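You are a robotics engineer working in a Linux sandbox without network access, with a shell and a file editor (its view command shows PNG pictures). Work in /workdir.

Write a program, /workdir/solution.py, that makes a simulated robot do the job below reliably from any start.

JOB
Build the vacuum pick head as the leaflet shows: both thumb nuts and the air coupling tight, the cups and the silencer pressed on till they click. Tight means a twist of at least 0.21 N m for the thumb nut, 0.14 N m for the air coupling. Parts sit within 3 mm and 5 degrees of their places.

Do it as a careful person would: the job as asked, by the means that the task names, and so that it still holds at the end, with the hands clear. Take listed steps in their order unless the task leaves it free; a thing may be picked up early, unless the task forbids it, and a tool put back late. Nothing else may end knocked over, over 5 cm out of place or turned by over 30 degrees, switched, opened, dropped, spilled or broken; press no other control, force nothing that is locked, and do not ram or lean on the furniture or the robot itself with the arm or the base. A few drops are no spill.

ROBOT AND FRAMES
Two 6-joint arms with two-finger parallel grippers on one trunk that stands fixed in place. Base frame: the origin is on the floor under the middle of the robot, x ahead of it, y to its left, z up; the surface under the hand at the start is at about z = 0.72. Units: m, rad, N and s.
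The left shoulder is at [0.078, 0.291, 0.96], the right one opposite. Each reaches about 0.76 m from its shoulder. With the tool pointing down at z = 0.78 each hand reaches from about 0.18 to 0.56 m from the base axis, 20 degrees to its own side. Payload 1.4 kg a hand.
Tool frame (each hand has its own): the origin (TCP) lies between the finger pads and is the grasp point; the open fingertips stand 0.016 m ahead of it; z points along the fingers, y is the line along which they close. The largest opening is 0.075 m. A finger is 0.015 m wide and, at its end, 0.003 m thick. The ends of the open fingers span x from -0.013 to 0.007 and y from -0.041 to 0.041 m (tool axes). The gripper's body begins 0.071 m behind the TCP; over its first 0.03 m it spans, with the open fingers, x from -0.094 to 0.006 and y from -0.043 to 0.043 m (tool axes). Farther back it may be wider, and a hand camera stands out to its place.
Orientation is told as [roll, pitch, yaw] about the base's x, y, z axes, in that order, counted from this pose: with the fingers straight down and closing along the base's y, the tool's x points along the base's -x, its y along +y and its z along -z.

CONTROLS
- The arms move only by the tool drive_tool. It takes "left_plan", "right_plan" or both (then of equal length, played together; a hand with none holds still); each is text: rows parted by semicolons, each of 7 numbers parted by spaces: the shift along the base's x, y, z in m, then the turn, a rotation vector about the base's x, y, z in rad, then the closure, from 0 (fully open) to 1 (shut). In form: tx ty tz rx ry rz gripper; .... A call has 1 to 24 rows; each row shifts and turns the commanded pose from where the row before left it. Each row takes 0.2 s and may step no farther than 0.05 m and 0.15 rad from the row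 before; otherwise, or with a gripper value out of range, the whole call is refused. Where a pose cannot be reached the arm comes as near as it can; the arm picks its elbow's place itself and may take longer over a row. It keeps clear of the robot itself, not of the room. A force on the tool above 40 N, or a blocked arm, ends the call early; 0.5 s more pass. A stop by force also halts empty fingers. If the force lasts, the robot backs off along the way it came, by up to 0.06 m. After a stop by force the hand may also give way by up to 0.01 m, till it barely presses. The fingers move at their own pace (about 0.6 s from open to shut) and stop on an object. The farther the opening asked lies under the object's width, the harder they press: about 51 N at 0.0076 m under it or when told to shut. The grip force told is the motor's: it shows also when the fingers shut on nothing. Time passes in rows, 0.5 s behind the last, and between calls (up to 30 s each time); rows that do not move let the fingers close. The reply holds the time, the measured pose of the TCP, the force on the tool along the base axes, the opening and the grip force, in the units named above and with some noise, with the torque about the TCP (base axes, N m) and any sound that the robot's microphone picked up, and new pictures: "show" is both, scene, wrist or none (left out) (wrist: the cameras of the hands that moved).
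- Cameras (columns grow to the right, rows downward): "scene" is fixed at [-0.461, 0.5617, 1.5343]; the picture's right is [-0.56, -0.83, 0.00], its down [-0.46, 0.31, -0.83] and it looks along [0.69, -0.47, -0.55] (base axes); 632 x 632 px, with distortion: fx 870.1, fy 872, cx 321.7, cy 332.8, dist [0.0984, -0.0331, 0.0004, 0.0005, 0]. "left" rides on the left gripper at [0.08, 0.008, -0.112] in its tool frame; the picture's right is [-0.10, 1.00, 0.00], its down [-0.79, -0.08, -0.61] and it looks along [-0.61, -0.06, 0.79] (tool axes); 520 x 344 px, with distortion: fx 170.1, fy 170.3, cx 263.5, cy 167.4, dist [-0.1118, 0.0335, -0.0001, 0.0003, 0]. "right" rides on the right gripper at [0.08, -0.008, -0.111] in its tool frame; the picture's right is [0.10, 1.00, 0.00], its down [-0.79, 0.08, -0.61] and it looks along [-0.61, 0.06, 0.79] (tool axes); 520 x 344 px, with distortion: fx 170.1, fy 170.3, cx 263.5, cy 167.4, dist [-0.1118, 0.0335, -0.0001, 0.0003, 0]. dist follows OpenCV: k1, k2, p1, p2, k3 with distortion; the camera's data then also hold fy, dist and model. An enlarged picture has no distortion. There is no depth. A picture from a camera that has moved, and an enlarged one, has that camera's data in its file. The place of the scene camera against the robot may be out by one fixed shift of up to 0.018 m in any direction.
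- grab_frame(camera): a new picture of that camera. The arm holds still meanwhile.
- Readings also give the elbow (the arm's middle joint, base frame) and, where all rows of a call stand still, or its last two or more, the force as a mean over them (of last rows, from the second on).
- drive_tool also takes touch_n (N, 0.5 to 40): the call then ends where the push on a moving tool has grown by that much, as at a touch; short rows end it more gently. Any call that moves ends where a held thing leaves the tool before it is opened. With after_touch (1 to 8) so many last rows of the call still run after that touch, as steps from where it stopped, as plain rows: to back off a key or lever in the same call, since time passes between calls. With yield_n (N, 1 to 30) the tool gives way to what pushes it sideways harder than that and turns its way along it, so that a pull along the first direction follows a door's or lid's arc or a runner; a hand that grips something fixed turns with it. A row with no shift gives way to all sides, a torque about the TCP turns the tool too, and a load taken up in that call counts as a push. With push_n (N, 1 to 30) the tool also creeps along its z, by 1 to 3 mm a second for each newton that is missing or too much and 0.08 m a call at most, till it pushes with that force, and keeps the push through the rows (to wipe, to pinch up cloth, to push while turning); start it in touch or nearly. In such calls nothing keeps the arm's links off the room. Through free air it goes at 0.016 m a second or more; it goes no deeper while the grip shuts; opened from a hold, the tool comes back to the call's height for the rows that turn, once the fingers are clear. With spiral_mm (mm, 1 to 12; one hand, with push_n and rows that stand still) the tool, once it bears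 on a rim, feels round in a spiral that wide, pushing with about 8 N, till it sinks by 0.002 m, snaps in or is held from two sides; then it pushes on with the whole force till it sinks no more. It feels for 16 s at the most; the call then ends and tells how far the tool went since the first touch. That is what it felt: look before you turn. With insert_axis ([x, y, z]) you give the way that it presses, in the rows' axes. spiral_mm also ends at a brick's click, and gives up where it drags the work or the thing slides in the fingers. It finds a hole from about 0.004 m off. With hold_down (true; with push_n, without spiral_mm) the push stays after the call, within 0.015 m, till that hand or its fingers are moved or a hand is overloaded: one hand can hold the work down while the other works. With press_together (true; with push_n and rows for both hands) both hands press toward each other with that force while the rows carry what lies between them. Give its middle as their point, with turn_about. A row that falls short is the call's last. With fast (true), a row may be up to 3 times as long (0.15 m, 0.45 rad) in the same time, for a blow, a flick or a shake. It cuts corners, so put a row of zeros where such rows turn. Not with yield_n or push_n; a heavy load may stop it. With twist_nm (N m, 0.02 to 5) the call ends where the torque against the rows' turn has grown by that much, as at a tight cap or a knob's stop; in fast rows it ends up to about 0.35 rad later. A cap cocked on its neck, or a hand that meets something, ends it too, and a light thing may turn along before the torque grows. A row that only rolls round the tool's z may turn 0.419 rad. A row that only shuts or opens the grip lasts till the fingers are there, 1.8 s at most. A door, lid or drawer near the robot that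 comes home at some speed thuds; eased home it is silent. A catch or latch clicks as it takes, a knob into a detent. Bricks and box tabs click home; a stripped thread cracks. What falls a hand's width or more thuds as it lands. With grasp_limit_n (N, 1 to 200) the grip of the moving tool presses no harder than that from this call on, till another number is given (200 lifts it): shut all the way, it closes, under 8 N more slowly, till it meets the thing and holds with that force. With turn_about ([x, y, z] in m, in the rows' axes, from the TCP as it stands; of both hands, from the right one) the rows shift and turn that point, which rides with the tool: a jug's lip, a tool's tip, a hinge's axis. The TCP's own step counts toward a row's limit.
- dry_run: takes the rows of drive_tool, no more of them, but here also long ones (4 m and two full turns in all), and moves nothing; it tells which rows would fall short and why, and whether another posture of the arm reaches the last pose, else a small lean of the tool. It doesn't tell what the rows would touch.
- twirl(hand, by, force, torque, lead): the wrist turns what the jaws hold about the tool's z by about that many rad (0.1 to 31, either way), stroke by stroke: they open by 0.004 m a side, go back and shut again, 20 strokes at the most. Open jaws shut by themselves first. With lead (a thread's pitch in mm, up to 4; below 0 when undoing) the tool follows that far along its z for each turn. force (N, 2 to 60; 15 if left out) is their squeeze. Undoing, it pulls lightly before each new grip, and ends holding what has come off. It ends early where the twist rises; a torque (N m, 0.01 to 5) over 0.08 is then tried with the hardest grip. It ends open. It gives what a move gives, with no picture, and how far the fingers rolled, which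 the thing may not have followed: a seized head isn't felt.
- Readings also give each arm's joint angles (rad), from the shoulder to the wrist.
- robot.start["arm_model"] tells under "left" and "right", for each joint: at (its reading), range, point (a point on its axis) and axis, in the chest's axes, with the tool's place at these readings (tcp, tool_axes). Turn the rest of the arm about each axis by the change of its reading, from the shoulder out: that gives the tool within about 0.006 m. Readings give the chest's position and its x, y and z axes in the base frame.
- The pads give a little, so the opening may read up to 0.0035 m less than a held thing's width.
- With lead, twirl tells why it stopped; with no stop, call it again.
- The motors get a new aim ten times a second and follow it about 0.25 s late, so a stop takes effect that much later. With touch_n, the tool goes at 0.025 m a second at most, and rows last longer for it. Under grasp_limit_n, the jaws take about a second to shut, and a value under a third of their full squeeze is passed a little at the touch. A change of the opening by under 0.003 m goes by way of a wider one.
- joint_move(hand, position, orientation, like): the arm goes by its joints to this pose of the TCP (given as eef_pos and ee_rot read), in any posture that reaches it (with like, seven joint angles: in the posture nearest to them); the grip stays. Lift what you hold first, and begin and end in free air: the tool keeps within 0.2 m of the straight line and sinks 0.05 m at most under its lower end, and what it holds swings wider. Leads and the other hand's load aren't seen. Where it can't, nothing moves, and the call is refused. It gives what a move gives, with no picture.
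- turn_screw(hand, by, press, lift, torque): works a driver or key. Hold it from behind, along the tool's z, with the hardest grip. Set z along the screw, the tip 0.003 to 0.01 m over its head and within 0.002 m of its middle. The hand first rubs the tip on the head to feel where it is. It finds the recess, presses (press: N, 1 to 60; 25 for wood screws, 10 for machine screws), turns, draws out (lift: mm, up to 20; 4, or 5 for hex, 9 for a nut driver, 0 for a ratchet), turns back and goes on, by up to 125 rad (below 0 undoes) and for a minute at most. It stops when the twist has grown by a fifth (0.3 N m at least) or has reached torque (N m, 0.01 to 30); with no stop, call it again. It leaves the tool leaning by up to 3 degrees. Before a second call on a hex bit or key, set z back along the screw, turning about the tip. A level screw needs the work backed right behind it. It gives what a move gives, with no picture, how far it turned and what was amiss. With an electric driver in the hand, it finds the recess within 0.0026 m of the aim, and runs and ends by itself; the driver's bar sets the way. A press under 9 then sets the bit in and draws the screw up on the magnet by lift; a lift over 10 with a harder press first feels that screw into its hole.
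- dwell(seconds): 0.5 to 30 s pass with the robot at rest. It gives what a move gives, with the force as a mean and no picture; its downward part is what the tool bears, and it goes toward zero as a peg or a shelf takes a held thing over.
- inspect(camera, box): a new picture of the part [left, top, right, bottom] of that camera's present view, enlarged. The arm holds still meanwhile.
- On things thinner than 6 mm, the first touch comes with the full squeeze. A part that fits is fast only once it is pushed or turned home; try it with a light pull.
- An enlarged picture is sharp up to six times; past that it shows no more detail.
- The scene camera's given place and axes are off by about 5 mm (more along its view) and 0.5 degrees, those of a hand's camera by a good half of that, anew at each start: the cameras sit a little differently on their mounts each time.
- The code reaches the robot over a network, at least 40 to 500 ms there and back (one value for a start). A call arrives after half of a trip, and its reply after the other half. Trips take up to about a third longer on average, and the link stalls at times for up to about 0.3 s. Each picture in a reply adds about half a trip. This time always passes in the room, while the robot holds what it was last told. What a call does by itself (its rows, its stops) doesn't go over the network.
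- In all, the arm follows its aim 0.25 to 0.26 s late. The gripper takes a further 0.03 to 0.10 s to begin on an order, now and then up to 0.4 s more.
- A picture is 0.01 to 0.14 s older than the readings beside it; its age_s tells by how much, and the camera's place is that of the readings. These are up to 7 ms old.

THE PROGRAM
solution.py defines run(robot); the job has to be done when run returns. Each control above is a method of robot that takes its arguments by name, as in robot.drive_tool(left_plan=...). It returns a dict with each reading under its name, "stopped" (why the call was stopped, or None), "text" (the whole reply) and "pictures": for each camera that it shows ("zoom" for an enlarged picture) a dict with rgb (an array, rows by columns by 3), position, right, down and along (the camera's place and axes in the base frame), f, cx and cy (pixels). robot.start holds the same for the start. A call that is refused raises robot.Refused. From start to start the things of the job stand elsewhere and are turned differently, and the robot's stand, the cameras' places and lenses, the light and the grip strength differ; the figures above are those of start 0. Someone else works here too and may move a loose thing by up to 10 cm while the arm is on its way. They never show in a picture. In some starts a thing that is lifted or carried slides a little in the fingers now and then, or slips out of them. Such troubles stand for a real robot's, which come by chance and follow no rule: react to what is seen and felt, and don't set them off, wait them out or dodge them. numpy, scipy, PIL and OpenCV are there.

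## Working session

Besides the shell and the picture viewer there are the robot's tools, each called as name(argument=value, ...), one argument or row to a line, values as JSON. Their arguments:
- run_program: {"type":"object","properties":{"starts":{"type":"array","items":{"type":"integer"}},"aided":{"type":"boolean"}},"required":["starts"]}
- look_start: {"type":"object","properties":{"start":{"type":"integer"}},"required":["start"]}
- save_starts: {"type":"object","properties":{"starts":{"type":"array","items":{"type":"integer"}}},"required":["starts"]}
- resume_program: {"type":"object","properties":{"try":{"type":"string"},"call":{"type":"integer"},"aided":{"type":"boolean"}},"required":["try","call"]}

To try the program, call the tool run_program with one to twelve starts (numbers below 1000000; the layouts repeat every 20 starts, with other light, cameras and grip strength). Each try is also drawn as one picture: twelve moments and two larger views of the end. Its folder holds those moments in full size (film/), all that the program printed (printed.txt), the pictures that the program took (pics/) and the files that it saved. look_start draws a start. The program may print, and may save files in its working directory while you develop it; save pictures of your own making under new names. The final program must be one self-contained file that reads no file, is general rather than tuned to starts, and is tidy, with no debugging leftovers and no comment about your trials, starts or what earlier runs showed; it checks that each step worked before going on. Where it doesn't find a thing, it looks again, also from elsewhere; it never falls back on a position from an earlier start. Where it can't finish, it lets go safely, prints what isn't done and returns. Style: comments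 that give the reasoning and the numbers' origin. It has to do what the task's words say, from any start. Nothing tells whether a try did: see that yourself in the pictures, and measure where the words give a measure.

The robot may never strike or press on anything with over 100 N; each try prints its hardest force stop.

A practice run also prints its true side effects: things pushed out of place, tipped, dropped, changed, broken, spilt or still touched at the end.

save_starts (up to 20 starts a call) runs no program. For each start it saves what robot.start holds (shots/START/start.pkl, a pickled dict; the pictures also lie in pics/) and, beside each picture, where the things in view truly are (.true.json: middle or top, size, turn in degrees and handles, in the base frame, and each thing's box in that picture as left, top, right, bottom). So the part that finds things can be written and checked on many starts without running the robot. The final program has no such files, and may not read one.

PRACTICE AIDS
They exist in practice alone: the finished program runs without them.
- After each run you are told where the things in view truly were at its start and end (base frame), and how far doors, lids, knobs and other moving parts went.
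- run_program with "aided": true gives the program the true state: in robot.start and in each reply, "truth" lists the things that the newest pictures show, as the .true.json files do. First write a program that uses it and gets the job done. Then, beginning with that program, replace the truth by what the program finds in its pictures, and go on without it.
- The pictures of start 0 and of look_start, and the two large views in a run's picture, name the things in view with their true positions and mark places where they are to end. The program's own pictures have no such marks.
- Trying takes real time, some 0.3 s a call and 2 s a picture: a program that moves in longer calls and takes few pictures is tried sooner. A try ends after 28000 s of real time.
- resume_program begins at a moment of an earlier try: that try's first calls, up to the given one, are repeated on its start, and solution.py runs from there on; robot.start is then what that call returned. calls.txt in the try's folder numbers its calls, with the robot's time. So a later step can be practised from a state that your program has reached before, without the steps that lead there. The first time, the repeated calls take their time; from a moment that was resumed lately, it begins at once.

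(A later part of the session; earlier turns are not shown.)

```bash
cd /workdir && cat src/p10* src/p20*
```

```text
import math

import cv2
import numpy as np
from scipy.ndimage import map_coordinates
from scipy.spatial.transform import Rotation

MM = 0.001
DEG = math.pi / 180
UP = np.array([0.0, 0.0, 1.0])
DOWN = np.diag([-1.0, 1.0, -1.0])  # the tool's axes at roll = pitch = yaw = 0
inv = np.linalg.inv
norm = np.linalg.norm


# ---------------------------------------------------------------- poses (4 x 4 matrices)

def turn(vector):
    """Rotation matrix of a rotation vector."""
    return cv2.Rodrigues(np.asarray(vector, float))[0]


def turn_of(matrix):
    """Rotation vector of a rotation matrix."""
    return Rotation.from_matrix(matrix).as_rotvec()


def squared(axes):
    """The rotation matrix nearest to axes that were told with few digits."""
    return Rotation.from_matrix(axes).as_matrix()


def pose(place=(0, 0, 0), axes=None):
    result = np.eye(4)
    result[:3, 3] = place
    if axes is not None:
        result[:3, :3] = axes
    return result


def flat_pose(x, y, z, yaw):
    return pose((x, y, z), turn(UP * yaw))


def axis_pose(place, axis):
    """A frame whose z lies along the axis."""
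    across = np.cross(UP, axis)
    return pose(place, turn(unit(across) * math.atan2(norm(across), axis[2])))


def nudge(frame, step):
    """The frame after a step (shift, turn) along and about its own axes."""
    return frame @ pose(step[:3], turn(step[3:]))


def step_between(first, second):
    """The step for which nudge(first, step) is second."""
    change = inv(first) @ second
    return np.r_[change[:3, 3], turn_of(change[:3, :3])]


def gap(first, second):
    """The shift and turn from one pose to another, in the base's axes."""
    return np.r_[second[:3, 3] - first[:3, 3], turn_of(second[:3, :3] @ first[:3, :3].T)]


def shifted(frame, shift):
    """The frame moved along the base's axes."""
    return pose(frame[:3, 3] + shift, frame[:3, :3])


def carry(frame, points):
    return np.asarray(points) @ frame[:3, :3].T + frame[:3, 3]


def unit(vectors):
    return vectors / np.maximum(norm(vectors, axis=-1, keepdims=True), 1e-12)


def wrap(angle):
    return (angle + math.pi) % (2 * math.pi) - math.pi


def heading(vector):
    return math.atan2(vector[1], vector[0])


def toward(yaw):
    return np.array([math.cos(yaw), math.sin(yaw), 0.0])


def leaning(yaw, lean):
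    """Axes with a level y, leant so that their lower end points toward yaw."""
    return turn(UP * yaw) @ turn((0, -lean, 0))


def tool_axes(yaw, lean):
    return leaning(yaw, lean) @ DOWN


def spread(shift, angle):
    """Covariance of a step, from standard deviations in mm and degrees (one or three each)."""
    return np.diag(np.r_[np.ones(3) * shift * MM, np.ones(3) * angle * DEG] ** 2)


def spread_about(frame, pivot, shift, angle):
    """The same for a frame that is in doubt along and about the axes of another frame."""
    local = inv(frame) @ pivot
    axes, place = local[:3, :3], local[:3, 3]
    effect = np.block([[axes, np.cross(place, axes.T).T], [np.zeros((3, 3)), axes]])
    return effect @ spread(shift, angle) @ effect.T
# ---------------------------------------------------------------- the arms

TABLE = 0.72  # the frame that all estimates share is tied to the table at this height
JOINTS = [0, 1, 3, 4, 5, 6]  # the third of the seven readings belongs to no real joint
FULL_OPENING = 75 * MM
TRAVEL_HEIGHT = 0.875  # a held stem then passes 2 cm over the finished head

# How the true joints differ from the motors' readings, fitted to pictures of the manifold.
SAG = np.array([0, -2.6, 0.1, -6.5, -7.4, 0]) * DEG  # per metre of the hand's lever about the joint
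HAND_WEIGHT_AT = np.array([-44, 0, -130]) * MM
BACKLASH = np.array([2.3, 0, 0, 0, 1.4, 0.65]) * 1e-3  # rad to either side
BACKLASH_TRAVEL = 0.003  # rad that the motor goes from the middle of the play to its end
STIFFNESS = np.array([80, 80, 80, 10, 10, 10])  # N m per rad that a command leads its joint


class Trouble(Exception):
    """A step that could not be done."""


class Missing(Trouble):
    """A thing is not where it was thought to be."""


class Linkage:
    """Kinematics of one arm, as its motors read it."""

    def __init__(self, start, side):
        model = start["arm_model"][side]
        chest = np.array(start["chest position"])
        self.zero = np.array(model["at"])[JOINTS]
        self.points = np.array(model["point"])[JOINTS] + chest
        self.axes = unit(np.array(model["axis"])[JOINTS])
        self.low, self.high = np.array(model["range"])[JOINTS].T
        self.tool = pose(chest + model["tcp"], squared(np.transpose(model["tool_axes"])))
        self.foot = self.points[0]
        self.mirror = -np.sign(self.axes[0, 2])  # the right arm counts its swivels the other way

    def forward(self, joints):
        """The tool's pose, and the Jacobian of its shift and turn in base axes."""
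        frame = np.eye(4)
        axes, points = np.empty((6, 3)), np.empty((6, 3))
        for i, angle in enumerate(joints - self.zero):
            axes[i], points[i] = frame[:3, :3] @ self.axes[i], carry(frame, self.points[i])
            spin = turn(self.axes[i] * angle)
            frame = frame @ pose(self.points[i] - spin @ self.points[i], spin)
        frame = frame @ self.tool
        return frame, np.vstack([np.cross(axes, frame[:3, 3] - points).T, axes.T])

    def inverse(self, target, joints=None):
        """The joint angles for a pose with the elbow up, or None if it is out of reach."""
        if joints is None:
            bearing = heading(target[:3, 3] - 0.2 * target[:3, 2] - self.foot)
            roll = wrap(heading(target[:3, 1]) - 90 * DEG - bearing)
            joints = np.array([-self.mirror * bearing, 0.7, 1.4, 0.8, 1.57, self.mirror * roll])
        joints = joints.copy()
        for _ in range(20):
            frame, jacobian = self.forward(joints)
            miss = gap(frame, target)
            if np.abs(miss).max() < 1e-6:
                return joints
            change = jacobian.T @ np.linalg.solve(jacobian @ jacobian.T + 1e-6 * np.eye(6), miss)
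            joints += change * min(1, 0.4 / np.abs(change).max())
            joints[2] = max(joints[2], 0.3)  # the elbow is straight at 0.24 rad
        return None

    def slack(self, joints):
        """How far (rad) the posture is from a joint's stop or from a stretched elbow."""
        return min((joints - self.low).min(), (self.high - joints).min(), (joints[2] - 0.45) / 2)


class Belief:
    """A Kalman filter over what is unknown about both arms and the manifold's place.

    Each arm has 15 numbers: six joint offsets, the shift of its foot, and a small rest of the
    tool's pose that is forgotten as the arm moves. The last three are the manifold's x, y and yaw.
    """

    ARM = np.r_[np.array([1.5, 0.4, 0.6, 2, 3.5, 3]) * DEG, np.array([8, 4, 3]) * MM, [0.5 * MM] * 3, [0.15 * DEG] * 3]
    MANIFOLD = slice(30, 33)

    def __init__(self):
        self.mean = np.zeros(33)
        self.mean[[1, 16]] = -1.1 * DEG  # the shoulder always hangs that much beside its reading
        self.cov = np.diag(np.r_[self.ARM, self.ARM, 1, 1, 1] ** 2)

    def fade(self, part, keep, deviations):
        """Keeps that share of some numbers and makes up the rest with fresh doubt."""
        self.mean[part] *= keep
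        self.cov[part] *= keep
        self.cov[:, part] *= keep
        self.cov[part, part] += np.diag(np.square(deviations)) * (1 - keep ** 2)

    def update(self, effect, expected, step, information):
        """Takes in a fitted pose: effect maps the state to it, expected was its covariance before."""
        shared = self.cov @ effect.T
        self.mean += shared @ np.linalg.solve(expected, step)
        self.cov -= shared @ information @ np.linalg.solve(np.eye(6) + expected @ information, shared.T)
        self.cov = (self.cov + self.cov.T) / 2

    @property
    def manifold(self):
        x, y, yaw = self.mean[self.MANIFOLD]
        return flat_pose(x, y, TABLE + MANIFOLD_HEIGHT, yaw)

    def place_manifold(self, frame, shift, angle):
        """Starts afresh on the manifold's place, with that doubt in mm and degrees."""
        self.fade(self.MANIFOLD, 0, [shift * MM, shift * MM, angle * DEG])
        self.mean[self.MANIFOLD] = frame[0, 3], frame[1, 3], heading(frame[:3, 0])

    def jostle_manifold(self, shift, angle):
        """Adds to the doubt about the manifold's place, as it lies loose and has been worked on."""
        self.cov[self.MANIFOLD, self.MANIFOLD] += np.diag([shift * MM, shift * MM, angle * DEG]) ** 2


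class Arm:
    """Moves one hand by its true pose, which is the reading corrected by the belief."""

    def __init__(self, robot, side, belief):
        self.robot, self.side, self.belief = robot, side, belief
        self.sign = 1 if side == "left" else -1
        self.part = slice(0, 15) if side == "left" else slice(15, 30)
        self.linkage = Linkage(robot.start, side)
        self.joints = np.array(robot.start[side + "_joint angles"])[JOINTS]
        self.play = np.zeros(6)  # where each joint is in its backlash, -1 to 1
        self.lead = np.zeros(6)  # by how much the command leads each joint
        self.told_opening = FULL_OPENING
        self.settled = True
        self.heard = ""
        self.read(robot.start)
        self.command = self.joints.copy()

    def read(self, reply):
        value = lambda name: reply[f"{self.side}_{name}"]
        told = pose(value("eef_pos"), Rotation.from_euler("xyz", value("ee_rot")).as_matrix() @ DOWN)
        # The pose is told with more digits than the joint angles.
        rounded = np.array(value("joint angles"))[JOINTS]
        joints = self.linkage.inverse(told, rounded)
        joints = rounded if joints is None else joints
        moved = joints - self.joints
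        self.joints = joints
        self.play = np.clip(self.play + moved / BACKLASH_TRAVEL, -1, 1)
        self.opening = value("gripper_width")
        self.force = np.array(reply.get(f"{self.side}_mean force", value("force")))  #DBG
        self.twist = value("moment")[2]
        self.heard += str(reply.get("heard", ""))
        way = np.abs(moved).sum()
        first = self.part.start
        self.belief.fade(slice(first + 9, first + 15), math.exp(-way / 0.6), Belief.ARM[9:])
        self.belief.fade(slice(first, first + 6), 1 - 1e-4 * min(way, 1), Belief.ARM[:6])

    def true_pose(self, joints, errors=None, play=0):
        errors = self.belief.mean[self.part] if errors is None else errors
        frame, jacobian = self.linkage.forward(joints)
        lever = jacobian[2] + np.cross(jacobian[3:].T, frame[:3, :3] @ HAND_WEIGHT_AT)[:, 2]
        frame = self.linkage.forward(joints + errors[:6] + SAG * lever - BACKLASH * play)[0]
        return nudge(shifted(frame, errors[6:9]), errors[9:])

    @property
    def pose(self):
        return self.true_pose(self.joints, play=self.play)

    def joints_for(self, target, guess=None, play=0):
        """The readings at which the tool truly has this pose, or None."""
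        joints = self.linkage.inverse(target, guess) if guess is None else guess
        for _ in range(3):
            if joints is None:
                return None
            joints = self.linkage.inverse(self.linkage.forward(joints)[0] @ inv(self.true_pose(joints, play=play)) @ target, joints)
        return joints

    def slack_at(self, target):
        # The wrist lies 0.17 m behind the tool's origin; a quick test spares most hopeless searches.
        joints = None if self.distance(carry(target, -0.17 * UP)) > 0.54 else self.joints_for(target)
        return -math.inf if joints is None else self.linkage.slack(joints)

    def reach(self, target, guess=None, play=0):
        joints = self.joints_for(target, guess, play)
        if joints is None or self.linkage.slack(joints) < -0.08:
            raise Trouble(f"the {self.side} hand cannot reach {target[:3, 3].round(3)}")
        return joints

    def nearby(self, target):
        """The readings for a pose so near that the backlash stays as it is."""
        return self.reach(target, self.joints, self.play)

    def bearing(self, point):
        return heading(point - self.linkage.foot)

    def distance(self, points):
        return norm((points - self.linkage.foot)[..., :2], axis=-1)

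    def call(self, name, **arguments):
        reply = getattr(self.robot, name)(**arguments)
        LOG(self, name, arguments, reply)  #DBG
        return reply

    def play_rows(self, path, openings, **options):
        """Commands the joints along a path, one row to each posture and opening."""
        frames = [self.linkage.forward(joints)[0] for joints in [self.command] + path]
        rows = [" ".join(f"{v:.6f}" for v in (*gap(a, b), 1 - opening / FULL_OPENING))
                for a, b, opening in zip(frames, frames[1:], openings)]
        for first in range(0, len(rows), 24):
            reply = self.call("drive_tool", **{self.side + "_plan": ";".join(rows[first:first + 24])}, **options)
            self.command, self.told_opening = path[:first + 24][-1], openings[:first + 24][-1]
            self.read(reply)
            self.settled = False
            if reply["stopped"] or "out of reach" in reply["text"]:
                self.command = self.joints.copy()  # the robot goes on from where it has got to
                if reply["stopped"] or first + 24 < len(rows):
                    raise Trouble(f"the {self.side} hand was stopped: {reply['stopped'] or 'out of reach'}")

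    def drive(self, path, opening=None, still=0, **options):
        """Goes through the postures in rows of allowed length, and then stands for so many rows."""
        corners = [self.command] + list(path)
        path = [joints for a, b in zip(corners, corners[1:]) for joints in self.between(a, b, 0.048)]
        path += corners[-1:] * still
        self.play_rows(path, [self.told_opening if opening is None else opening] * len(path), **options)

    def between(self, first, last, stride):
        """Postures from one to another whose rows keep within the stride and the limit on turns."""
        count = 1
        while True:
            path = np.linspace(first, last, count + 1)
            frames = [self.linkage.forward(joints)[0] for joints in path]
            steps = np.array([gap(a, b) for a, b in zip(frames, frames[1:])])
            excess = max(norm(steps[:, :3], axis=1).max() / stride, norm(steps[:, 3:], axis=1).max() / 0.135)
            if excess <= 1:
                return list(path[1:])
            count = max(count + 1, int(count * excess))

    def route(self, targets, stride):
        """Postures along straight lines through true poses; the joints share out the turning."""
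        path, joints, place = [], self.joints, self.pose[:3, 3]
        for target in targets:
            leg = self.between(joints, self.reach(target), stride)
            for count, posture in enumerate(leg, 1):
                frame = self.true_pose(posture)
                frame[:3, 3] = place + (target[:3, 3] - place) * count / len(leg)
                straight = self.joints_for(frame, posture)
                if straight is not None and self.linkage.slack(straight) > 0:
                    posture = straight
                path += self.between(joints, posture, stride * 1.1)
                joints = posture
            place = target[:3, 3]
        return path

    def move(self, *targets, stride=0.04, **options):
        """Goes through the poses; the arm comes to rest some millimetres off the last."""
        path = np.array(self.route(targets, stride))
        path += (self.command - self.joints) * np.linspace(1, 0, len(path) + 1)[1:, None]
        self.drive(path, **options)
        self.lead = 0.7 * (self.command - self.joints)

    def correct(self, target, stride=0.01, **options):
        """A short step to the pose, with the command leading by what the joints have trailed so far.

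        Every move ends with a fresh scatter of about 0.6 mm, so the lead is a running mean.
        """
        self.drive(self.between(self.command, self.nearby(target) + self.lead, stride), **options)
        self.lead += 0.45 * (self.command - self.joints - self.lead)

    def line_up(self, target, tolerance, **options):
        """Corrects until the tool is that near to the vertical through the pose, four times at most."""
        for _ in range(4):
            self.correct(target, **options)
            if norm(gap(self.pose, target)[:2]) < tolerance:
                return

    def effort(self, force, point):
        """The lead of the joints' commands with which the hand presses down on a point with that force."""
        jacobian = self.linkage.forward(self.joints)[1]
        return -force * jacobian.T @ np.r_[UP, np.cross(point - self.pose[:3, 3], UP)] / STIFFNESS

    def relax(self):
        """Takes the command back to where the arm is, so that it no longer presses."""
        self.lead = np.zeros(6)
        self.drive(self.between(self.command, self.joints, 0.025))

    def grip(self, opening, **options):
        self.drive([], opening=opening, still=2, **options)

    def eased(self, target):
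        """The pose, leant outward as far as it takes to reach it."""
        across = np.cross(toward(self.bearing(target[:3, 3])), UP)
        for lean in np.arange(0, 40, 3) * DEG:
            leant = pose(target[:3, 3], turn(across * lean) @ target[:3, :3])
            if self.slack_at(leant) > 0.03:
                return leant
        return target

    def travel(self, target, **options):
        """Goes up, across and down to a pose."""
        height = max(TRAVEL_HEIGHT, target[2, 3])
        corners = [self.eased(shifted(end, UP * (min(height, end[2, 3] + 0.13) - end[2, 3])))
                   for end in (self.pose, target) if end[2, 3] < height - 0.01]
        self.move(*corners, target, **options)

    def park(self):
        """Gets out of the other arm's way, high over the near corner of the table."""
        home = pose((0.22, 0.4 * self.sign, 0.95), DOWN)
        if norm(gap(self.pose, home)[:3]) > 0.05:
            self.travel(home)

    def settle(self):
        """Lets the arm come to rest, so that the readings fit the next picture."""
        if not self.settled:
            self.read(self.call("dwell", seconds=0.5))
            self.settled = True
```

```bash
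cd /workdir && cat src/p30* src/p35*
```

```text
# ---------------------------------------------------------------- pictures and edge fitting

# Colours are divided by the table's, which takes out the light and the camera's cast. Each
# channel below is then zero on the table and high on one kind of thing.
LIGHT, METAL, BRASS, RED, BLUE = range(5)
CHANNELS = np.array([[1 / 3, 1 / 3, 1 / 3], [-1, 0, 1], [0, 1, -1], [1, -4 / 3, 1 / 3], [-4 / 3, 0, 1]], np.float32)


def camera_pose(picture):
    return pose(picture["position"], squared(np.c_[picture["right"], picture["down"], picture["along"]]))


def table_tint(rgb):
    """The table's colour: the median of all that is beige in a wide view."""
    colours = rgb.reshape(-1, 3) + 1.0
    red, green, blue = colours.T
    beige = (red > 70) & (red < 250) & (blue > 0.55 * red) & (blue < 0.86 * red) & (green > 0.75 * red) & (green > blue)
    return np.median(colours[beige], axis=0)


class Shot:
    """An enlarged picture. Its mask marks what hides the things that are looked for."""

    def __init__(self, picture, tint, camera):
        self.rgb, self.camera = picture["rgb"], camera
        self.focal, self.centre = picture["f"], np.array([picture["cx"], picture["cy"]])
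        self.tint = tint  #DBG
        image = self.rgb.astype(np.float32) / np.float32(tint)
        self.channels = np.moveaxis(cv2.GaussianBlur(image, (0, 0), 0.7) @ CHANNELS.T, 2, 0)
        self.mask = np.zeros(self.rgb.shape[:2], np.uint8)

    def pixels(self, points):
        """Where points of the camera's frame show."""
        return points[..., :2] / np.maximum(points[..., 2:], 0.01) * self.focal + self.centre

    def cover(self, mask, points, margin=3):
        """Marks the convex hull of points of the camera's frame."""
        points = points[points[:, 2] > 0.02]
        if len(points) > 2:
            hull = cv2.convexHull(self.pixels(points).round().astype(np.int32))
            cv2.fillConvexPoly(mask, hull, 1)
            cv2.polylines(mask, [hull], True, 1, 2 * margin)

    def hide(self, points, margin=3):
        """Masks the convex hull of points of the room."""
        self.cover(self.mask, carry(inv(self.camera), points), margin)

    def sample(self, channel, pixels):
        """A channel's values at pixels; not a number outside the picture."""
        channel = np.broadcast_to(channel, pixels.shape[:-1])
        return map_coordinates(self.channels, [channel, pixels[..., 1], pixels[..., 0]], order=1, cval=np.nan)


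def edge_points(points, tangents, outward, channel, rise):
    """Rows that describe edges: rise is 1 where the channel rises outward, -1 where it falls, else 0."""
    count = len(points)
    return np.c_[points, np.broadcast_to(tangents, (count, 3)), np.broadcast_to(outward, (count, 3)),
                 np.broadcast_to(channel, count), np.broadcast_to(rise, count)]


NO_EDGES = np.zeros((0, 11))


def circle_edges(centre, radius, channel, rise, count=24):
    """A level circle, given in mm."""
    angles = np.arange(count) * 2 * math.pi / count
    outward = np.c_[np.cos(angles), np.sin(angles), np.zeros(count)]
    return edge_points((centre + radius * outward) * MM, np.cross(UP, outward), outward, channel, rise)


def line_edges(first, last, outward, channel, rise, pitch=3):
    """A straight edge, given in mm."""
    first, last = np.array(first, float), np.array(last, float)
    count = max(1, int(norm(last - first) / pitch))
    share = (np.arange(count)[:, None] + 0.5) / count
    return edge_points((first + share * (last - first)) * MM, unit(last - first), outward, channel, rise)


def moved_edges(frame, edges):
    axes = frame[:3, :3].T
    return np.c_[carry(frame, edges[:, :3]), edges[:, 3:6] @ axes, edges[:, 6:9] @ axes, edges[:, 9:]]


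def above(edges, height):
    return edges[edges[:, 2] > height]


def flattened(edges, eye):
    """The edges, moved along the lines of sight into the plane z = 0."""
    drop = lambda points: eye + (points - eye) * eye[2] / (eye[2] - points[:, 2:])
    points = drop(edges[:, :3])
    along = unit(drop(edges[:, :3] + 1e-4 * edges[:, 3:6]) - points)
    across = np.cross(along, UP)
    across *= np.sign((across * (drop(edges[:, :3] + 1e-4 * edges[:, 6:9]) - points)).sum(axis=1, keepdims=True))
    return np.c_[points, along, across, edges[:, 9:]]


def unmasked(shot, frame, edges, mask):
    """The edges that lie in the picture and are not hidden."""
    pixels = shot.pixels(carry(frame, edges[:, :3]))
    return edges[map_coordinates(mask, pixels[:, ::-1].T, order=0, cval=1) == 0]


def edge_normals(shot, frame, edges):
    """The edges' pixels, and their outward normals in the picture."""
    seen = moved_edges(frame, edges)
    pixels = shot.pixels(seen[:, :3])
    along = unit(shot.pixels(seen[:, :3] + 1e-4 * seen[:, 3:6]) - pixels)
    normals = np.c_[along[:, 1], -along[:, 0]]
    outward = shot.pixels(seen[:, :3] + 1e-4 * seen[:, 6:9]) - pixels
    return pixels, normals * np.where((outward * normals).sum(axis=1) < 0, -1, 1)[:, None]


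def nearest_steps(shot, edges, pixels, normals, reach):
    """Along each normal, the offset of the best step within reach, and whether there is one."""
    offsets = np.arange(-reach - 1.5, reach + 1.6, 0.5)
    values = shot.sample(edges[:, 9:10], pixels[:, None] + offsets[:, None] * normals[:, None])
    slopes = np.nan_to_num(values[:, 2:] - values[:, :-2])
    slopes = np.where(edges[:, 10:] == 0, np.abs(slopes), slopes * edges[:, 10:])
    before, here, after = slopes[:, :-2], slopes[:, 1:-1], slopes[:, 2:]
    offsets = offsets[2:-2]
    peaks = np.where((here >= before) & (here >= after), here, 0)
    best = np.arange(len(edges)), (peaks / (1 + (offsets / reach) ** 2)).argmax(axis=1)
    between = 0.25 * (before[best] - after[best]) / np.minimum(before[best] - 2 * here[best] + after[best], -1e-6)
    return offsets[best[1]] + np.clip(between, -0.5, 0.5), peaks[best] > 0.012  # the grain stays below that


class Fit:
    """The pose (in the camera's frame) at which a model's edges lie on the picture's.

    model(frame) gives the edges that show at that pose. The search along the edges' normals
    narrows through the reaches (pixels), and the guess with its covariance counts as a prior.
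    """

    def __init__(self, shot, guess, cov, model, reaches, start=None):
        self.frame = guess if start is None else start
        self.information, self.hits, self.share = np.zeros((6, 6)), 0, 0.0
        prior = inv(cov)
        self.guess, self.prior = guess, cov  #DBG
        for reach in reaches:
            edges = model(self.frame)
            if len(edges) < 8:
                return
            pixels, normals = edge_normals(shot, self.frame, edges)
            offsets, found = nearest_steps(shot, edges, pixels, normals, reach)
            targets = pixels + normals * offsets[:, None]
            for _ in range(3):
                points = carry(self.frame, edges[:, :3])
                pixels = shot.pixels(points)
                misses = ((targets - pixels) * normals).sum(axis=1)
                by_shift = np.c_[normals * shot.focal, -((pixels - shot.centre) * normals).sum(axis=1)]
                by_shift = by_shift / np.maximum(points[:, 2:], 0.01) @ self.frame[:3, :3]
                jacobian = np.c_[by_shift, np.cross(edges[:, :3], by_shift)]
                weights = found / (1 + (2.5 * misses / reach) ** 2) ** 2
                information = jacobian.T @ (jacobian * weights[:, None])
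                pull = jacobian.T @ (weights * misses) - prior @ step_between(guess, self.frame)
                self.frame = nudge(self.frame, np.linalg.solve(information + prior, pull))
        self.edges, self.good = edges, found & (np.abs(misses) < 1.2)
        self.information, self.hits, self.share = information, int(self.good.sum()), self.good.mean()
        self.cov = inv(information + prior)
        self.pixels = pixels  #DBG


def search_plane(shot, plane, edges, span, yaws, cell):
    """The level pose, near that of the plane, where a flat model's edges agree best with the picture.

    The picture is redrawn as seen from straight above, so that a shift is a plain correlation.
    Returns the mean agreement (up to 1) and the pose in the camera's frame.
    """
    half = int(norm(edges[:, :2], axis=1).max() / cell) + 2
    grid = np.arange(-half - int(span / cell), half + int(span / cell) + 1) * cell
    x, y = np.meshgrid(grid, grid)
    source = shot.pixels(carry(plane, np.stack([x, y, 0 * x], axis=-1))).astype(np.float32)
    redraw = lambda image: cv2.remap(image, source, None, cv2.INTER_LINEAR)
    valid = cv2.erode(redraw(1 - shot.mask), np.ones((5, 5)))
    slopes = {}
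    for channel in np.unique(edges[:, 9]).astype(int):
        above = cv2.GaussianBlur(redraw(shot.channels[channel]), (0, 0), 1.3)
        slope = np.dstack([cv2.Sobel(above, -1, 1, 0), cv2.Sobel(above, -1, 0, 1)]) / 8
        strong = 0.04 if channel == LIGHT else 0.02  # slopes beyond this count all the same
        slopes[channel] = slope * (valid / (norm(slope, axis=2) + strong))[..., None]
    best = -1, None
    for yaw in yaws:
        turned = moved_edges(flat_pose(0, 0, 0, yaw), edges)
        columns, rows = (turned[:, :2] / cell).round().astype(int).T + half
        agreement = 0
        for channel, slope in slopes.items():
            template = np.zeros((2 * half + 1, 2 * half + 1, 2), np.float32)
            np.add.at(template, (rows, columns), turned[:, 6:8] * turned[:, 10:] * (turned[:, 9:10] == channel))
            agreement += cv2.matchTemplate(slope.astype(np.float32), template, cv2.TM_CCORR)
        _, value, _, (column, row) = cv2.minMaxLoc(agreement)
        if value / len(edges) > best[0]:
            best = value / len(edges), plane @ flat_pose(grid[column + half], grid[row + half], 0, yaw)
    return best
# ---------------------------------------------------------------- the things, measured in pictures (mm)

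class Turned:
    """A turned part. Its frame stands in the middle of its lower end, with z along its axis.

    profile: (z, radius, channel) from the bottom up; the channel belongs to the stretch below.
    rings: (z, radius, channel, rise) of circles that show from above.
    paint: (z, radius, colour) of spots on the side that faces the eye; the first has its main colour.
    The fingers take it above grip_from when it stands, and at its waist when it lies. Let go at a
    tilt of up to sway (degrees, two thirds of the angle at which it would topple), it rights itself.
    """

    def __init__(self, name, profile, rings, paint, grip_radius, grip_from, waist, sway=0):
        self.name, self.paint = name, paint
        self.heights, self.radii = np.array([row[:2] for row in profile], float).T * MM
        self.channels = [row[2] for row in profile]
        self.length, self.radius = self.heights[-1], self.radii.max()
        self.grip_radius, self.grip_from, self.waist = grip_radius * MM, grip_from * MM, waist * MM
        self.sway = sway * DEG
        self.rings = np.vstack([NO_EDGES] + [circle_edges((0, 0, z), r, *look, count=int(8 + 5 * r))
                                             for z, r, *look in rings])
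        angles = np.arange(12) * math.pi / 6
        self.hull = np.array([(r * math.cos(a), r * math.sin(a), z)
                              for z, r in zip(self.heights, self.radii) for a in angles])

    def blocked(self, points, eye, both_ways):
        """Whether the lines of sight through these points pass through the part."""
        lengths = np.arange(-40 if both_ways else 1, 40, 0.7) * MM
        line = points[:, None] + lengths[:, None] * unit(eye - points)[:, None]
        room = np.interp(line[..., 2], self.heights, self.radii, left=0, right=0)
        return (np.hypot(line[..., 0], line[..., 1]) < room - 0.15 * MM).any(axis=1)

    def edges(self, eye):
        """The outline and the rings, as seen from a point of the part's own frame."""
        corners = np.c_[np.r_[0, self.radii, 0], np.r_[self.heights[0], self.heights, self.length]]
        runs = np.diff(corners, axis=0)
        faces = unit(np.c_[runs[:, 1], -runs[:, 0]])  # outward normals, as (radial, axial)
        channels = self.channels + self.channels[-1:]
        rows = []
        for i, ((radial, axial), run) in enumerate(zip(faces, runs)):
            # A face turns away from the eye along two lines.
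            if radial > 0.05:
                count = max(1, int(norm(run) / MM))
                r, z = (corners[i] + run * (np.arange(count)[:, None] + 0.5) / count).T
                cosine = (r - axial * (eye[2] - z) / radial) / max(norm(eye[:2]), 1e-6)
                r, z, cosine = (v[np.abs(cosine) < 1] for v in (r, z, cosine))
                for side in (-1, 1):
                    angles = heading(eye) + side * np.arccos(cosine)
                    out = np.c_[np.cos(angles), np.sin(angles), 0 * angles]
                    rows.append((out * r[:, None] + UP * z[:, None], out * radial + UP * axial, channels[i]))
            # A rim is an outline where just one of its two faces is seen.
            if i and runs[i - 1, 0] * run[1] > runs[i - 1, 1] * run[0]:
                r, z = corners[i]
                angles = np.arange(0, 2 * math.pi, MM / r)
                out = np.c_[np.cos(angles), np.sin(angles), 0 * angles]
                points = out * r + UP * z
                below, above = (out * a + UP * b for a, b in faces[i - 1:i + 1])
                facing = [((eye - points) * normal).sum(axis=1, keepdims=True) for normal in (below, above)]
                rim = (facing[0] * facing[1] < 0)[:, 0]
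                outward = unit(below * np.abs(facing[1]) + above * np.abs(facing[0]))
                rows.append((points[rim], outward[rim], channels[i if radial > 0.05 else i - 1]))
        outline = np.vstack([NO_EDGES] + [
            edge_points(points, unit(np.cross(outward, eye - points)), outward, channel, 0 if channel == LIGHT else -1)
            for points, outward, channel in rows if channel is not None])
        rings = self.rings[self.rings[:, 2] < eye[2]]
        return np.vstack([outline[~self.blocked(outline[:, :3], eye, True)],
                          rings[~self.blocked(rings[:, :3] + 0.2 * MM * UP, eye, False)]])


STEM = Turned("stem", [(0, 4.4, BRASS), (1.5, 5.9, BRASS), (4.5, 5.9, BRASS), (12, 5.9, None), (20, 5.9, BRASS),
                       (20, 9, BRASS), (24, 9, BRASS), (24, 5.8, BRASS), (44.6, 5.8, BRASS), (46, 4.3, BRASS),
                       (46, 3.3, BRASS), (50, 3.3, BRASS), (50, 3.65, BRASS), (52.7, 3.65, BRASS), (54, 2.5, BRASS)],
              [(54, 1.5, LIGHT, 1)],
              [(32, 5.8, BRASS), (17, 5.9, BRASS), (23, 9, BRASS), (41, 5.8, BRASS), (51, 3, BRASS)],
              grip_radius=5.5, grip_from=26.5, waist=36)
CUP = Turned("cup", [(0, 7.4, BLUE), (10, 7.4, BLUE), (11, 6.2, BLUE), (13.5, 8.8, BLUE), (16, 6.2, BLUE),
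                     (18.5, 8.8, BLUE), (21, 6.2, BLUE), (24, 10, BLUE)],
             [(24, 10, BLUE, 0)], [(12, 7.4, BLUE), (3, 7.4, BLUE), (22, 8, BLUE), (23, -8, BLUE)],
             grip_radius=9, grip_from=7, waist=15, sway=20)
NUT = Turned("nut", [(0, 9.3, None), (4, 9.3, None), (4, 13.7, None), (14.2, 13.7, None), (15, 13.2, None)],
             [(15, 4.4, LIGHT, 0), (15, 13.2, LIGHT, 0)], [(15, 9, METAL), (15, -9, METAL)],
             grip_radius=14, grip_from=5.5, waist=9.5, sway=30)
COUPLING = Turned("coupling", [(0, 6, None), (8, 6, None), (8, 12.8, LIGHT), (21, 12.8, LIGHT), (22, 12, None),
                               (22, 8.6, None), (23, 8.6, None), (33.5, 8.6, BLUE), (34.5, 8.6, None), (34.5, 6, None),
                               (36.2, 6, None), (36.2, 9, BLUE), (40, 9, BLUE)],
                  [(40, 4, BLUE, 0)], [(33, 8.6, BLUE), (26, 8.6, BLUE), (40, -7, BLUE), (22, 11, METAL)],
                  grip_radius=13, grip_from=12.5, waist=34, sway=10)
SILENCER = Turned("silencer", [(0, 3, None), (1, 3.9, None), (12.6, 3.9, None), (12.6, 8.25, LIGHT), (17, 8.25, LIGHT),
                               (17, 8, None), (46.3, 8, LIGHT), (48, 6.5, LIGHT)],
                  [(17.2, 8, LIGHT, -1)], [(33, 8, METAL), (21, 8, METAL), (44, 8, METAL), (47, -5, METAL)],
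                  grip_radius=8, grip_from=24, waist=36)

TIGHT = {NUT: 0.21, COUPLING: 0.14}  # N m, from the job
CLICKING = CUP, SILENCER
PITCH = 1.25 * MM  # of both threads

# The manifold's frame lies in the middle of its bar's top face, x along the bar, the block at -y.
MANIFOLD_HEIGHT = 34 * MM
HOLES = [-80, -48, -16, 16, 48, 80]
STUDS = [-126, 126]
AIR_IN, EXHAUST = (-32, -52), (32, -52)
MANIFOLD_OUTLINE = [(142, 20), (-142, 20), (-142, -20), (-54, -20), (-54, -72), (54, -72), (54, -20), (142, -20)]


def outline_edges(corners, channel, rise):
    corners = [np.r_[corner, 0.0] for corner in corners]
    return np.vstack([line_edges(a, b, np.cross(unit(b - a), UP), channel, rise)
                      for a, b in zip(corners, corners[1:] + corners[:1])])


MANIFOLD_EDGES = np.vstack([circle_edges((x, 0, 0), 6.4, LIGHT, 1) for x in HOLES] + [
    circle_edges((*AIR_IN, 0), 6.4, LIGHT, 1), circle_edges((*EXHAUST, 0), 4.43, LIGHT, 1, 18),
    circle_edges((*AIR_IN, 0.2), 16.05, BLUE, -1, 32), circle_edges((*AIR_IN, 0.2), 13.86, BLUE, 1, 32),
    outline_edges(MANIFOLD_OUTLINE, METAL, -1)])

STUD = Turned("stud", [(0, 8, None), (4, 8, None), (4, 4, None), (24, 4, None)], [], [],
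              grip_radius=4, grip_from=13.5, waist=19)


class Keeper:
    """The red plate. Its frame lies in the middle of its lower face, x along it."""

    name = "keeper"
    half_size = np.array([141, 15]) * MM
    length, radius = 8 * MM, 15 * MM  # its height and half its width
    grip_radius, grip_from, waist, sway = 15 * MM, 1 * MM, 4 * MM, 0
    hull = np.array([(x, y, z) for x in np.linspace(-141, 141, 13) for y in (-15, 15) for z in (0, 8)]) * MM
    holes = np.vstack([circle_edges((x, 0, 8), 6.9 if x in HOLES else 4.9, RED, 1, 20) for x in HOLES + STUDS])

    def edges(self, eye):
        """The holes and the outline, which runs along the foot of those sides that face the eye."""
        corners = np.array([(141, 15, 0), (-141, 15, 0), (-141, -15, 0), (141, -15, 0)], float)
        rows = [self.holes]
        for a, b in zip(corners, np.roll(corners, -1, axis=0)):
            outward = np.cross(unit(b - a), UP)
            height = UP * (0 if (eye - a * MM) @ outward > 0 else 8)
            rows.append(line_edges(a + height, b + height, outward, RED, -1))
        return np.vstack(rows)


KEEPER = Keeper()

# A finger's outline as its camera sees it: x, the distance outward from the pad, and z of the tool.
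FINGER = np.array([(-44, 2.1, -26), (-21, 0.3, -1.5), (-5.3, 0, 15.1), (5.7, 0.1, 15.4), (6.1, 2.7, 15.5),
                   (6, 5.5, 0.4), (5.9, 7.8, -12), (5.8, 18.8, -38.2)])
FINGER_ROOT = np.array([(6, 0, -70), (6, 36, -70), (-90, 0, -70), (-90, 30, -70)])


def finger_points(points, opening, side):
    """Points of one finger in the tool's frame, in mm."""
    return (points + (0, opening / MM / 2, 0)) * (1, side, 1)


def finger_edges(opening):
    rows = []
    for side in (-1, 1):
        corners = finger_points(FINGER, opening, side)
        outward = [(0, -side, 0)] * 3 + [(0, 0, 1)] + [(0, side, 0)] * 3
        rows += [line_edges(a, b, out, LIGHT, 1, pitch=1) for a, b, out in zip(corners, corners[1:], outward)]
    return np.vstack(rows)


def hand_points(opening):
    """Points over the fingers, the gripper's body and the camera, in the tool's frame."""
    finger = []
    for z in np.r_[np.arange(15.5, -20, -3), np.arange(-24, -72, -8)]:
        thick = np.interp(-z, [-15.5, -0.4, 12, 38, 70], [3, 5.5, 7.8, 18.8, 36])
        far = np.interp(-z, [-15.5, 1.5, 70], [-5.3, -21, -90])
        for x in np.linspace(6, far, 6):
            finger += [(x, 0, z), (x, thick * np.interp(-x, [10, 60], [1, 0.6]), z)]
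    fingers = [finger_points(np.array(finger), opening, side) for side in (-1, 1)]
    body = [(x, y, -71) for x in np.linspace(-94, 6, 6) for y in np.linspace(-50, 50, 6)]
    camera = [(x, y, z) for x, z in ((68, -118), (90, -102), (108, -124)) for y in (-24, -8, 8, 24)]
    return np.vstack(fingers + [body, camera]) * MM
```

```bash
cd /workdir && cat src/p40* src/p42*
```

```text
# ---------------------------------------------------------------- looking

class Thing:
    """A part with its frame: in the room if loose, on the manifold if fitted, on the tool if held."""

    def __init__(self, shape, frame):
        self.shape, self.frame = shape, frame
        # Until it is seen from near, a loose part is known to some millimetres, and rests on its floor.
        if shape is KEEPER:
            self.doubt = spread((4, 4, 1.5), (1, 1, 2))
        elif self.stands:
            self.doubt = spread((5, 5, 1), (0.5, 0.5, 0.1))
        else:
            self.doubt = spread_about(frame, flat_pose(*self.waist, heading(frame[:3, 2])), (5, 5, 3), (0.1, 8, 8))

    @property
    def stands(self):
        return self.frame[2, 2] > 0.9

    @property
    def waist(self):
        return carry(self.frame, UP * self.shape.waist)

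    @property
    def hull(self):
        return carry(self.frame, self.shape.hull)

    def yaws(self):
        """The two yaws of the tool at which the fingers close across it; None if any yaw will do."""
        if self.shape is KEEPER or not self.stands:
            yaw = heading(-self.frame[:3, 0 if self.shape is KEEPER else 2])
            return [yaw, yaw + math.pi]
        return None

    def suited(self, yaw):
        """Of the yaws that suit it, the nearest to this one."""
        return min(self.yaws() or [yaw], key=lambda other: abs(wrap(other - yaw)))


class Hand(Arm):
    """An arm with its camera."""

    def __init__(self, robot, side, belief):
        super().__init__(robot, side, belief)
        picture = robot.start["pictures"][side]
        self.lens = {key: picture[key] for key in ("f", "cx", "cy", "dist")}
        self.view = np.array(picture["rgb"].shape[1::-1])
        self.eye = inv(self.linkage.forward(self.joints)[0]) @ camera_pose(picture)
        self.tint = table_tint(picture["rgb"])
        self.held = None

    def box_round(self, points, smallest):
        """The part of the wide view that holds these points of the tool's frame."""
        lens = self.lens
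        rays = carry(inv(self.eye), points)
        rays = rays[:, :2] / np.maximum(rays[:, 2:], 0.02)
        spot = np.minimum((rays ** 2).sum(axis=1, keepdims=True), 3)
        pixels = rays * (1 + lens["dist"][0] * spot + lens["dist"][1] * spot ** 2) * lens["f"] + (lens["cx"], lens["cy"])
        whole = self.view
        pixels = np.clip(pixels, 0, whole)
        size = whole * np.clip((np.ptp(pixels, axis=0) / whole).max(), smallest, 1)
        corner = np.clip((pixels.min(axis=0) + pixels.max(axis=0) - size) / 2, 0, whole - size)
        return [int(v) for v in (*corner, *(corner + size))]

    def play_rows(self, path, openings, **options):
        try:
            super().play_rows(path, openings, **options)
        finally:
            self.check_hold()

    def check_hold(self):
        if self.held and self.opening < self.held.shape.grip_radius:
            name, self.held = self.held.shape.name, None
            raise Missing(f"the {name} has slipped out of the {self.side} hand")

    def hold(self, shape, frame):
        """Notes a part's frame on the tool, turned about its own axis so that its y is the closing line."""
        spin = heading(frame[1, :2]) - math.pi / 2
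        if shape is KEEPER:
            spin = math.pi * round(spin / math.pi)
        self.held = Thing(shape, frame @ flat_pose(0, 0, 0, spin))

    @property
    def load(self):
        """The held part's frame in the room."""
        return self.pose @ self.held.frame

    def holding(self, frame):
        """The tool's pose that brings the held part to this frame."""
        return frame @ inv(self.held.frame)

    def press(self, force):
        """Presses the held part down with that force, and takes all sideways strain off it."""
        self.drive(self.between(self.command, self.joints + self.effort(force, self.load[:3, 3]), 8 * MM), still=1)

    def picture(self, box):
        """That part of the view, enlarged, with the hand itself masked."""
        self.settle()
        self.check_hold()
        shot = Shot(self.call("inspect", camera=self.side, box=box)["pictures"]["zoom"], self.tint, self.camera)
        for side in (-1, 1):
            for corners in (np.vstack([FINGER[:7], FINGER_ROOT[[0, 2]]]), np.vstack([FINGER[6:], FINGER_ROOT])):
                shot.hide(carry(self.pose, finger_points(corners, self.opening, side) * MM))
        body = [(x, y, z) for x in (-94, 8) for y in (-50, 50) for z in (-130, -64)]
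        shot.hide(carry(self.pose, np.array(body) * MM))
        return shot

    def look(self, points, margin=0.0, zoom=6):
        """A picture of these points of the room, enlarged as far as they and the zoom allow."""
        points = np.reshape(points, (-1, 1, 3)) + margin * np.vstack([np.eye(3), -np.eye(3)])
        return self.picture(self.box_round(carry(inv(self.pose), points.reshape(-1, 3)), 1 / zoom))

    def face(self, point, swing, tilt, distance):
        """Brings the camera that far from a point, which then shows clear of the fingers. False if out of reach.

        swing turns the view away from the arm's own direction, tilt counts from the vertical.
        """
        yaw = self.bearing(point) + swing * DEG * self.sign
        for slant in np.arange(tilt, 62, 4) * DEG:
            axes = tool_axes(yaw, slant - 15 * DEG)
            target = pose(point + distance * leaning(yaw, slant)[:, 2] - axes @ self.eye[:3, 3], axes)
            if self.slack_at(target) > 0.03:
                self.travel(target, opening=None if self.held else FULL_OPENING)
                return True
        return False

    @property
    def camera(self):
        return self.pose @ self.eye

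    def calibrate_eye(self):
        """Finds the camera's true place on the hand from the outline of the dark fingers.

        Of pictures from several stations the brightest is kept at each pixel, so that nothing
        dark behind the fingers remains.
        """
        box = self.box_round(np.array([(0, -34, 25), (0, 34, 25), (6, -34, -30), (6, 34, -30)]) * MM, 0.3)
        pictures = []
        for x, y, z, yaw, lean in ((0.27, 0.3, 0.97, -12, 0), (0.33, 0.22, 0.98, -29, 6), (0.39, 0.12, 0.99, -12, 20)):
            station = pose((x, y * self.sign, z), tool_axes(yaw * DEG * self.sign, lean * DEG))
            self.move(station, opening=34 * MM, still=2)
            pictures.append(self.call("inspect", camera=self.side, box=box)["pictures"]["zoom"])
        brightest = np.max([picture["rgb"] for picture in pictures], axis=0)
        shot = Shot({**pictures[0], "rgb": brightest}, self.tint, self.camera)
        edges = finger_edges(self.opening)
        model = lambda frame: unmasked(shot, frame, edges, shot.mask)
        fit = Fit(shot, inv(self.eye), spread(3, 0.3), model, (24, 16, 10, 6, 4, 3, 2, 2))
        SHOW("eye", shot, [fit], step_between(inv(self.eye), fit.frame) * U6, bad=fit.share < 0.6)  #DBG
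        if fit.share < 0.5:
            raise Trouble(f"the {self.side} camera does not show its fingers")
        self.eye = inv(fit.frame)

    def sensitivity(self, thing):
        """How the pose of a thing in the camera's frame depends on the arm's unknowns."""
        errors = self.belief.mean[self.part]
        seen = inv(self.camera) @ thing
        effect = np.zeros((6, len(self.belief.mean)))
        for i, change in enumerate(np.eye(15) * 1e-5):
            camera = self.true_pose(self.joints, errors + change, self.play) @ self.eye
            effect[:, self.part.start + i] = step_between(seen, inv(camera) @ thing) / 1e-5
        return effect

    def track_manifold(self, shot, model, reaches, start=None):
        """Fits the manifold in a picture; the result is for take_in."""
        manifold = self.belief.manifold
        effect = self.sensitivity(manifold)
        effect[:2, 30:32] = manifold[:2, :2].T
        effect[5, 32] = 1
        expected = effect @ self.belief.cov @ effect.T + spread(0.2, 0.1)
        guess = inv(self.camera) @ manifold
        fit = Fit(shot, guess, expected, model, reaches, start)
        fit.evidence = effect, expected, step_between(guess, fit.frame), fit.information
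        return fit
# ---------------------------------------------------------------- finding things in views from many sides

DARK, BARE = LIGHT, 5  # with the channels' names, these number the colours that a pixel can have
CELL = 2 * MM
PLAN = np.stack(np.meshgrid(np.arange(0.16, 0.8, CELL), np.arange(-0.5, 0.5, CELL), [0.0], indexing="ij"), axis=-1)[:, :, 0]
TRAY_TOP = TABLE + 12 * MM
TRAY_SIZE = np.array([100, 50]) * MM  # half sizes


def ramp(value, zero, one):
    return np.clip((value - zero) / (one - zero), 0, 1)


def colours_of(shot):
    """How much each pixel has of each colour. The limits lie midway between the table's and the parts'."""
    hue = shot.channels / np.maximum(shot.channels[LIGHT], 0.15)
    beige = ramp(np.maximum(np.abs(hue[METAL]), np.abs(hue[BRASS])), 0.1, 0.05)
    light = shot.channels[LIGHT]
    if beige.mean() > 0.1:  # the camera sets its exposure anew for each picture
        light = light / np.median(light[beige > 0])
    brass, red, blue = ramp(hue[BRASS], 0.2, 0.45), ramp(hue[RED], 0.4, 0.8), ramp(hue[METAL], 0.5, 0.95)
    metal = ramp(hue[METAL], 0.04, 0.11) * (1 - blue) * ramp(light, 0.5, 0.7)
    dark = ramp(light, 0.6, 0.45) * (1 - brass) * (1 - red) * (1 - blue)
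    return np.float32([dark, metal, brass, red, blue, beige * ramp(light, 0.45, 0.6)])


class Survey:
    """Pictures of the bench from many sides. A thing is where its colours agree in all of them."""

    def __init__(self, shots):
        self.shots = shots
        self.colours = [colours_of(shot) for shot in shots]

    def sample(self, index, colour, points):
        """That colour at points of the room in one picture, and whether they are in view there."""
        shot = self.shots[index]
        pixels = shot.pixels(carry(inv(shot.camera), points)).astype(np.float32)
        seen = cv2.remap(1 - shot.mask, pixels, None, cv2.INTER_NEAREST)
        return cv2.remap(self.colours[index][colour], pixels, None, cv2.INTER_LINEAR) * seen, seen

    def from_above(self, colour, height):
        """For each cell of the plan, the share of the views in which it has that colour at that height."""
        points = PLAN + np.multiply.outer(height, UP)
        values, seen = np.sum([self.sample(i, colour, points) for i in range(len(self.shots))], axis=0)
        return values / np.maximum(seen, 2)

    def plates(self, colour, height, half_size, count):
        """The frames of so many level rectangles of that colour, with their scores (up to 1)."""
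        image = self.from_above(colour, height).astype(np.float32)
        half = int(norm(half_size) / CELL) + 6
        x, y = np.mgrid[-half:half + 1, -half:half + 1] * CELL
        scores, yaws = [], np.arange(0, 180, 2) * DEG
        for yaw in yaws:
            along, across = x * math.cos(yaw) + y * math.sin(yaw), y * math.cos(yaw) - x * math.sin(yaw)
            outside = np.maximum(np.abs(along) - half_size[0], np.abs(across) - half_size[1])
            inner, outer = (outside < 0) & (outside > -12 * MM), (outside > 0) & (outside < 10 * MM)
            scores.append(cv2.filter2D(image, -1, np.float32(inner / inner.sum() - outer / outer.sum())))
        best, scores = np.argmax(scores, axis=0), np.max(scores, axis=0)
        found = []
        for _ in range(count):
            cell = np.unravel_index(scores.argmax(), scores.shape)
            found.append((scores[cell], flat_pose(*PLAN[cell][:2], height, yaws[best[cell]])))
            scores[norm(PLAN - PLAN[cell], axis=2) < 1.5 * half_size[0]] = 0
        return found

    def hide(self, points):
        """Marks the hull of these points as explained in all pictures."""
        for shot in self.shots:
            shot.hide(points, 2)

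    def agreement(self, shape, feet, axis):
        """For each guess at a part's foot: its colours within its outline, less those round it."""
        main = shape.paint[0][2]
        heights = [z for z, _, colour in shape.paint if colour == main]
        inside = [(z, r, angle, colour) for z, r, colour in shape.paint for angle in (-0.8, 0, 0.8)]
        around = [(z, np.interp(z * MM, shape.heights, shape.radii) / MM + 4, angle, main)
                  for z in set(heights) for angle in (-1.57, 1.57)]
        around += [(z, r, angle, main) for angle in (-0.4, 0, 0.4) for z, r in (
            (shape.length / MM + 3, -shape.radii[-2:].max() / MM - 3), (min(heights) - 7, shape.radius / MM + 3))]
        z, r, angle, colours = np.array(inside + around).T
        weights = np.r_[np.full(len(inside), 1 / len(inside)), np.full(len(around), -1 / len(around))]
        spots = np.c_[z, r * np.cos(angle), r * np.sin(angle)] * MM
        total, views = np.zeros(len(feet)), np.zeros(len(feet))
        for i, shot in enumerate(self.shots):
            pixels = shot.pixels(carry(inv(shot.camera), feet + axis * shape.waist))
            shown = np.flatnonzero(((pixels > 0) & (pixels < shot.mask.shape[::-1])).all(axis=1))
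            if not len(shown):
                continue
            side = unit(np.cross(axis, shot.camera[:3, 3] - feet[shown]))
            points = feet[shown, None] + spots[:, :1] * axis + spots[:, 1:] @ np.stack([np.cross(side, axis), side], axis=1)
            score, seen = 0, 0
            for colour in set(colours):
                these = colours == colour
                values, in_view = self.sample(i, int(colour), points[:, these])
                score += values @ weights[these]
                seen += in_view @ np.maximum(weights[these], 0)
            total[shown] += np.where(seen > 0.6, score / np.maximum(seen, 0.6), 0)
            views[shown] += seen > 0.6
        return total / np.maximum(views + 0.3, min(2.5, len(self.shots)))

    def centred(self, shape, frame):
        """The frame, shifted by up to 12 mm to where a part agrees best."""
        shifts = np.mgrid[-8:9, -8:9, 0:1].reshape(3, -1).T * 1.5 * MM
        scores = self.agreement(shape, frame[:3, 3] + shifts, frame[:3, 2]) - 4 * norm(shifts, axis=1)
        return shifted(frame, shifts[scores.argmax()])

    def guesses(self, shape, floor, table):
        """The best feet and axes for a part, standing or lying, wherever its main colour shows."""
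        middle, main = shape.paint[0][0] * MM, shape.paint[0][2]
        found = []
        for height, axes in ((middle, [UP]), (shape.radius, [toward(yaw * DEG) for yaw in range(0, 360, 15)])):
            image = self.from_above(main, floor + height)
            blob = cv2.blur(image, (5, 5)) - cv2.blur(image, (21, 21))
            cells = (blob > 0.12) & (cv2.dilate(image, np.ones((5, 5))) > 0.55) & table
            if not cells.any():
                continue
            spots = (PLAN[cells] + UP * (floor[cells, None] + height))[:30000]
            scores = np.array([self.agreement(shape, spots - axis * middle, axis) for axis in axes])
            best, scores = scores.argmax(axis=0), scores.max(axis=0)
            while scores.max() > 0.3:
                i = scores.argmax()
                found.append((shape, spots[i] - axes[best[i]] * middle, axes[best[i]]))
                scores[norm(spots - spots[i], axis=1) < 12 * MM] = 0
        return found

    def parts(self, wanted, floor, table):
        """The frames of the wanted parts (shape: count). Each find explains its pixels before the next."""
        wanted = dict(wanted)
        guesses = [guess for shape in wanted if wanted[shape] for guess in self.guesses(shape, floor, table)]
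        found = []
        while guesses:
            scores = [self.agreement(shape, foot[None], axis)[0] for shape, foot, axis in guesses]
            if max(scores) < 0.35:
                break
            shape, foot, axis = guesses.pop(int(np.argmax(scores)))
            found.append(Thing(shape, axis_pose(foot, axis)))
            found[-1].score = max(scores)  #DBG
            self.hide(carry(found[-1].frame, shape.hull))
            wanted[shape] -= 1
            guesses = [guess for guess in guesses if wanted[guess[0]]]
        return found
```

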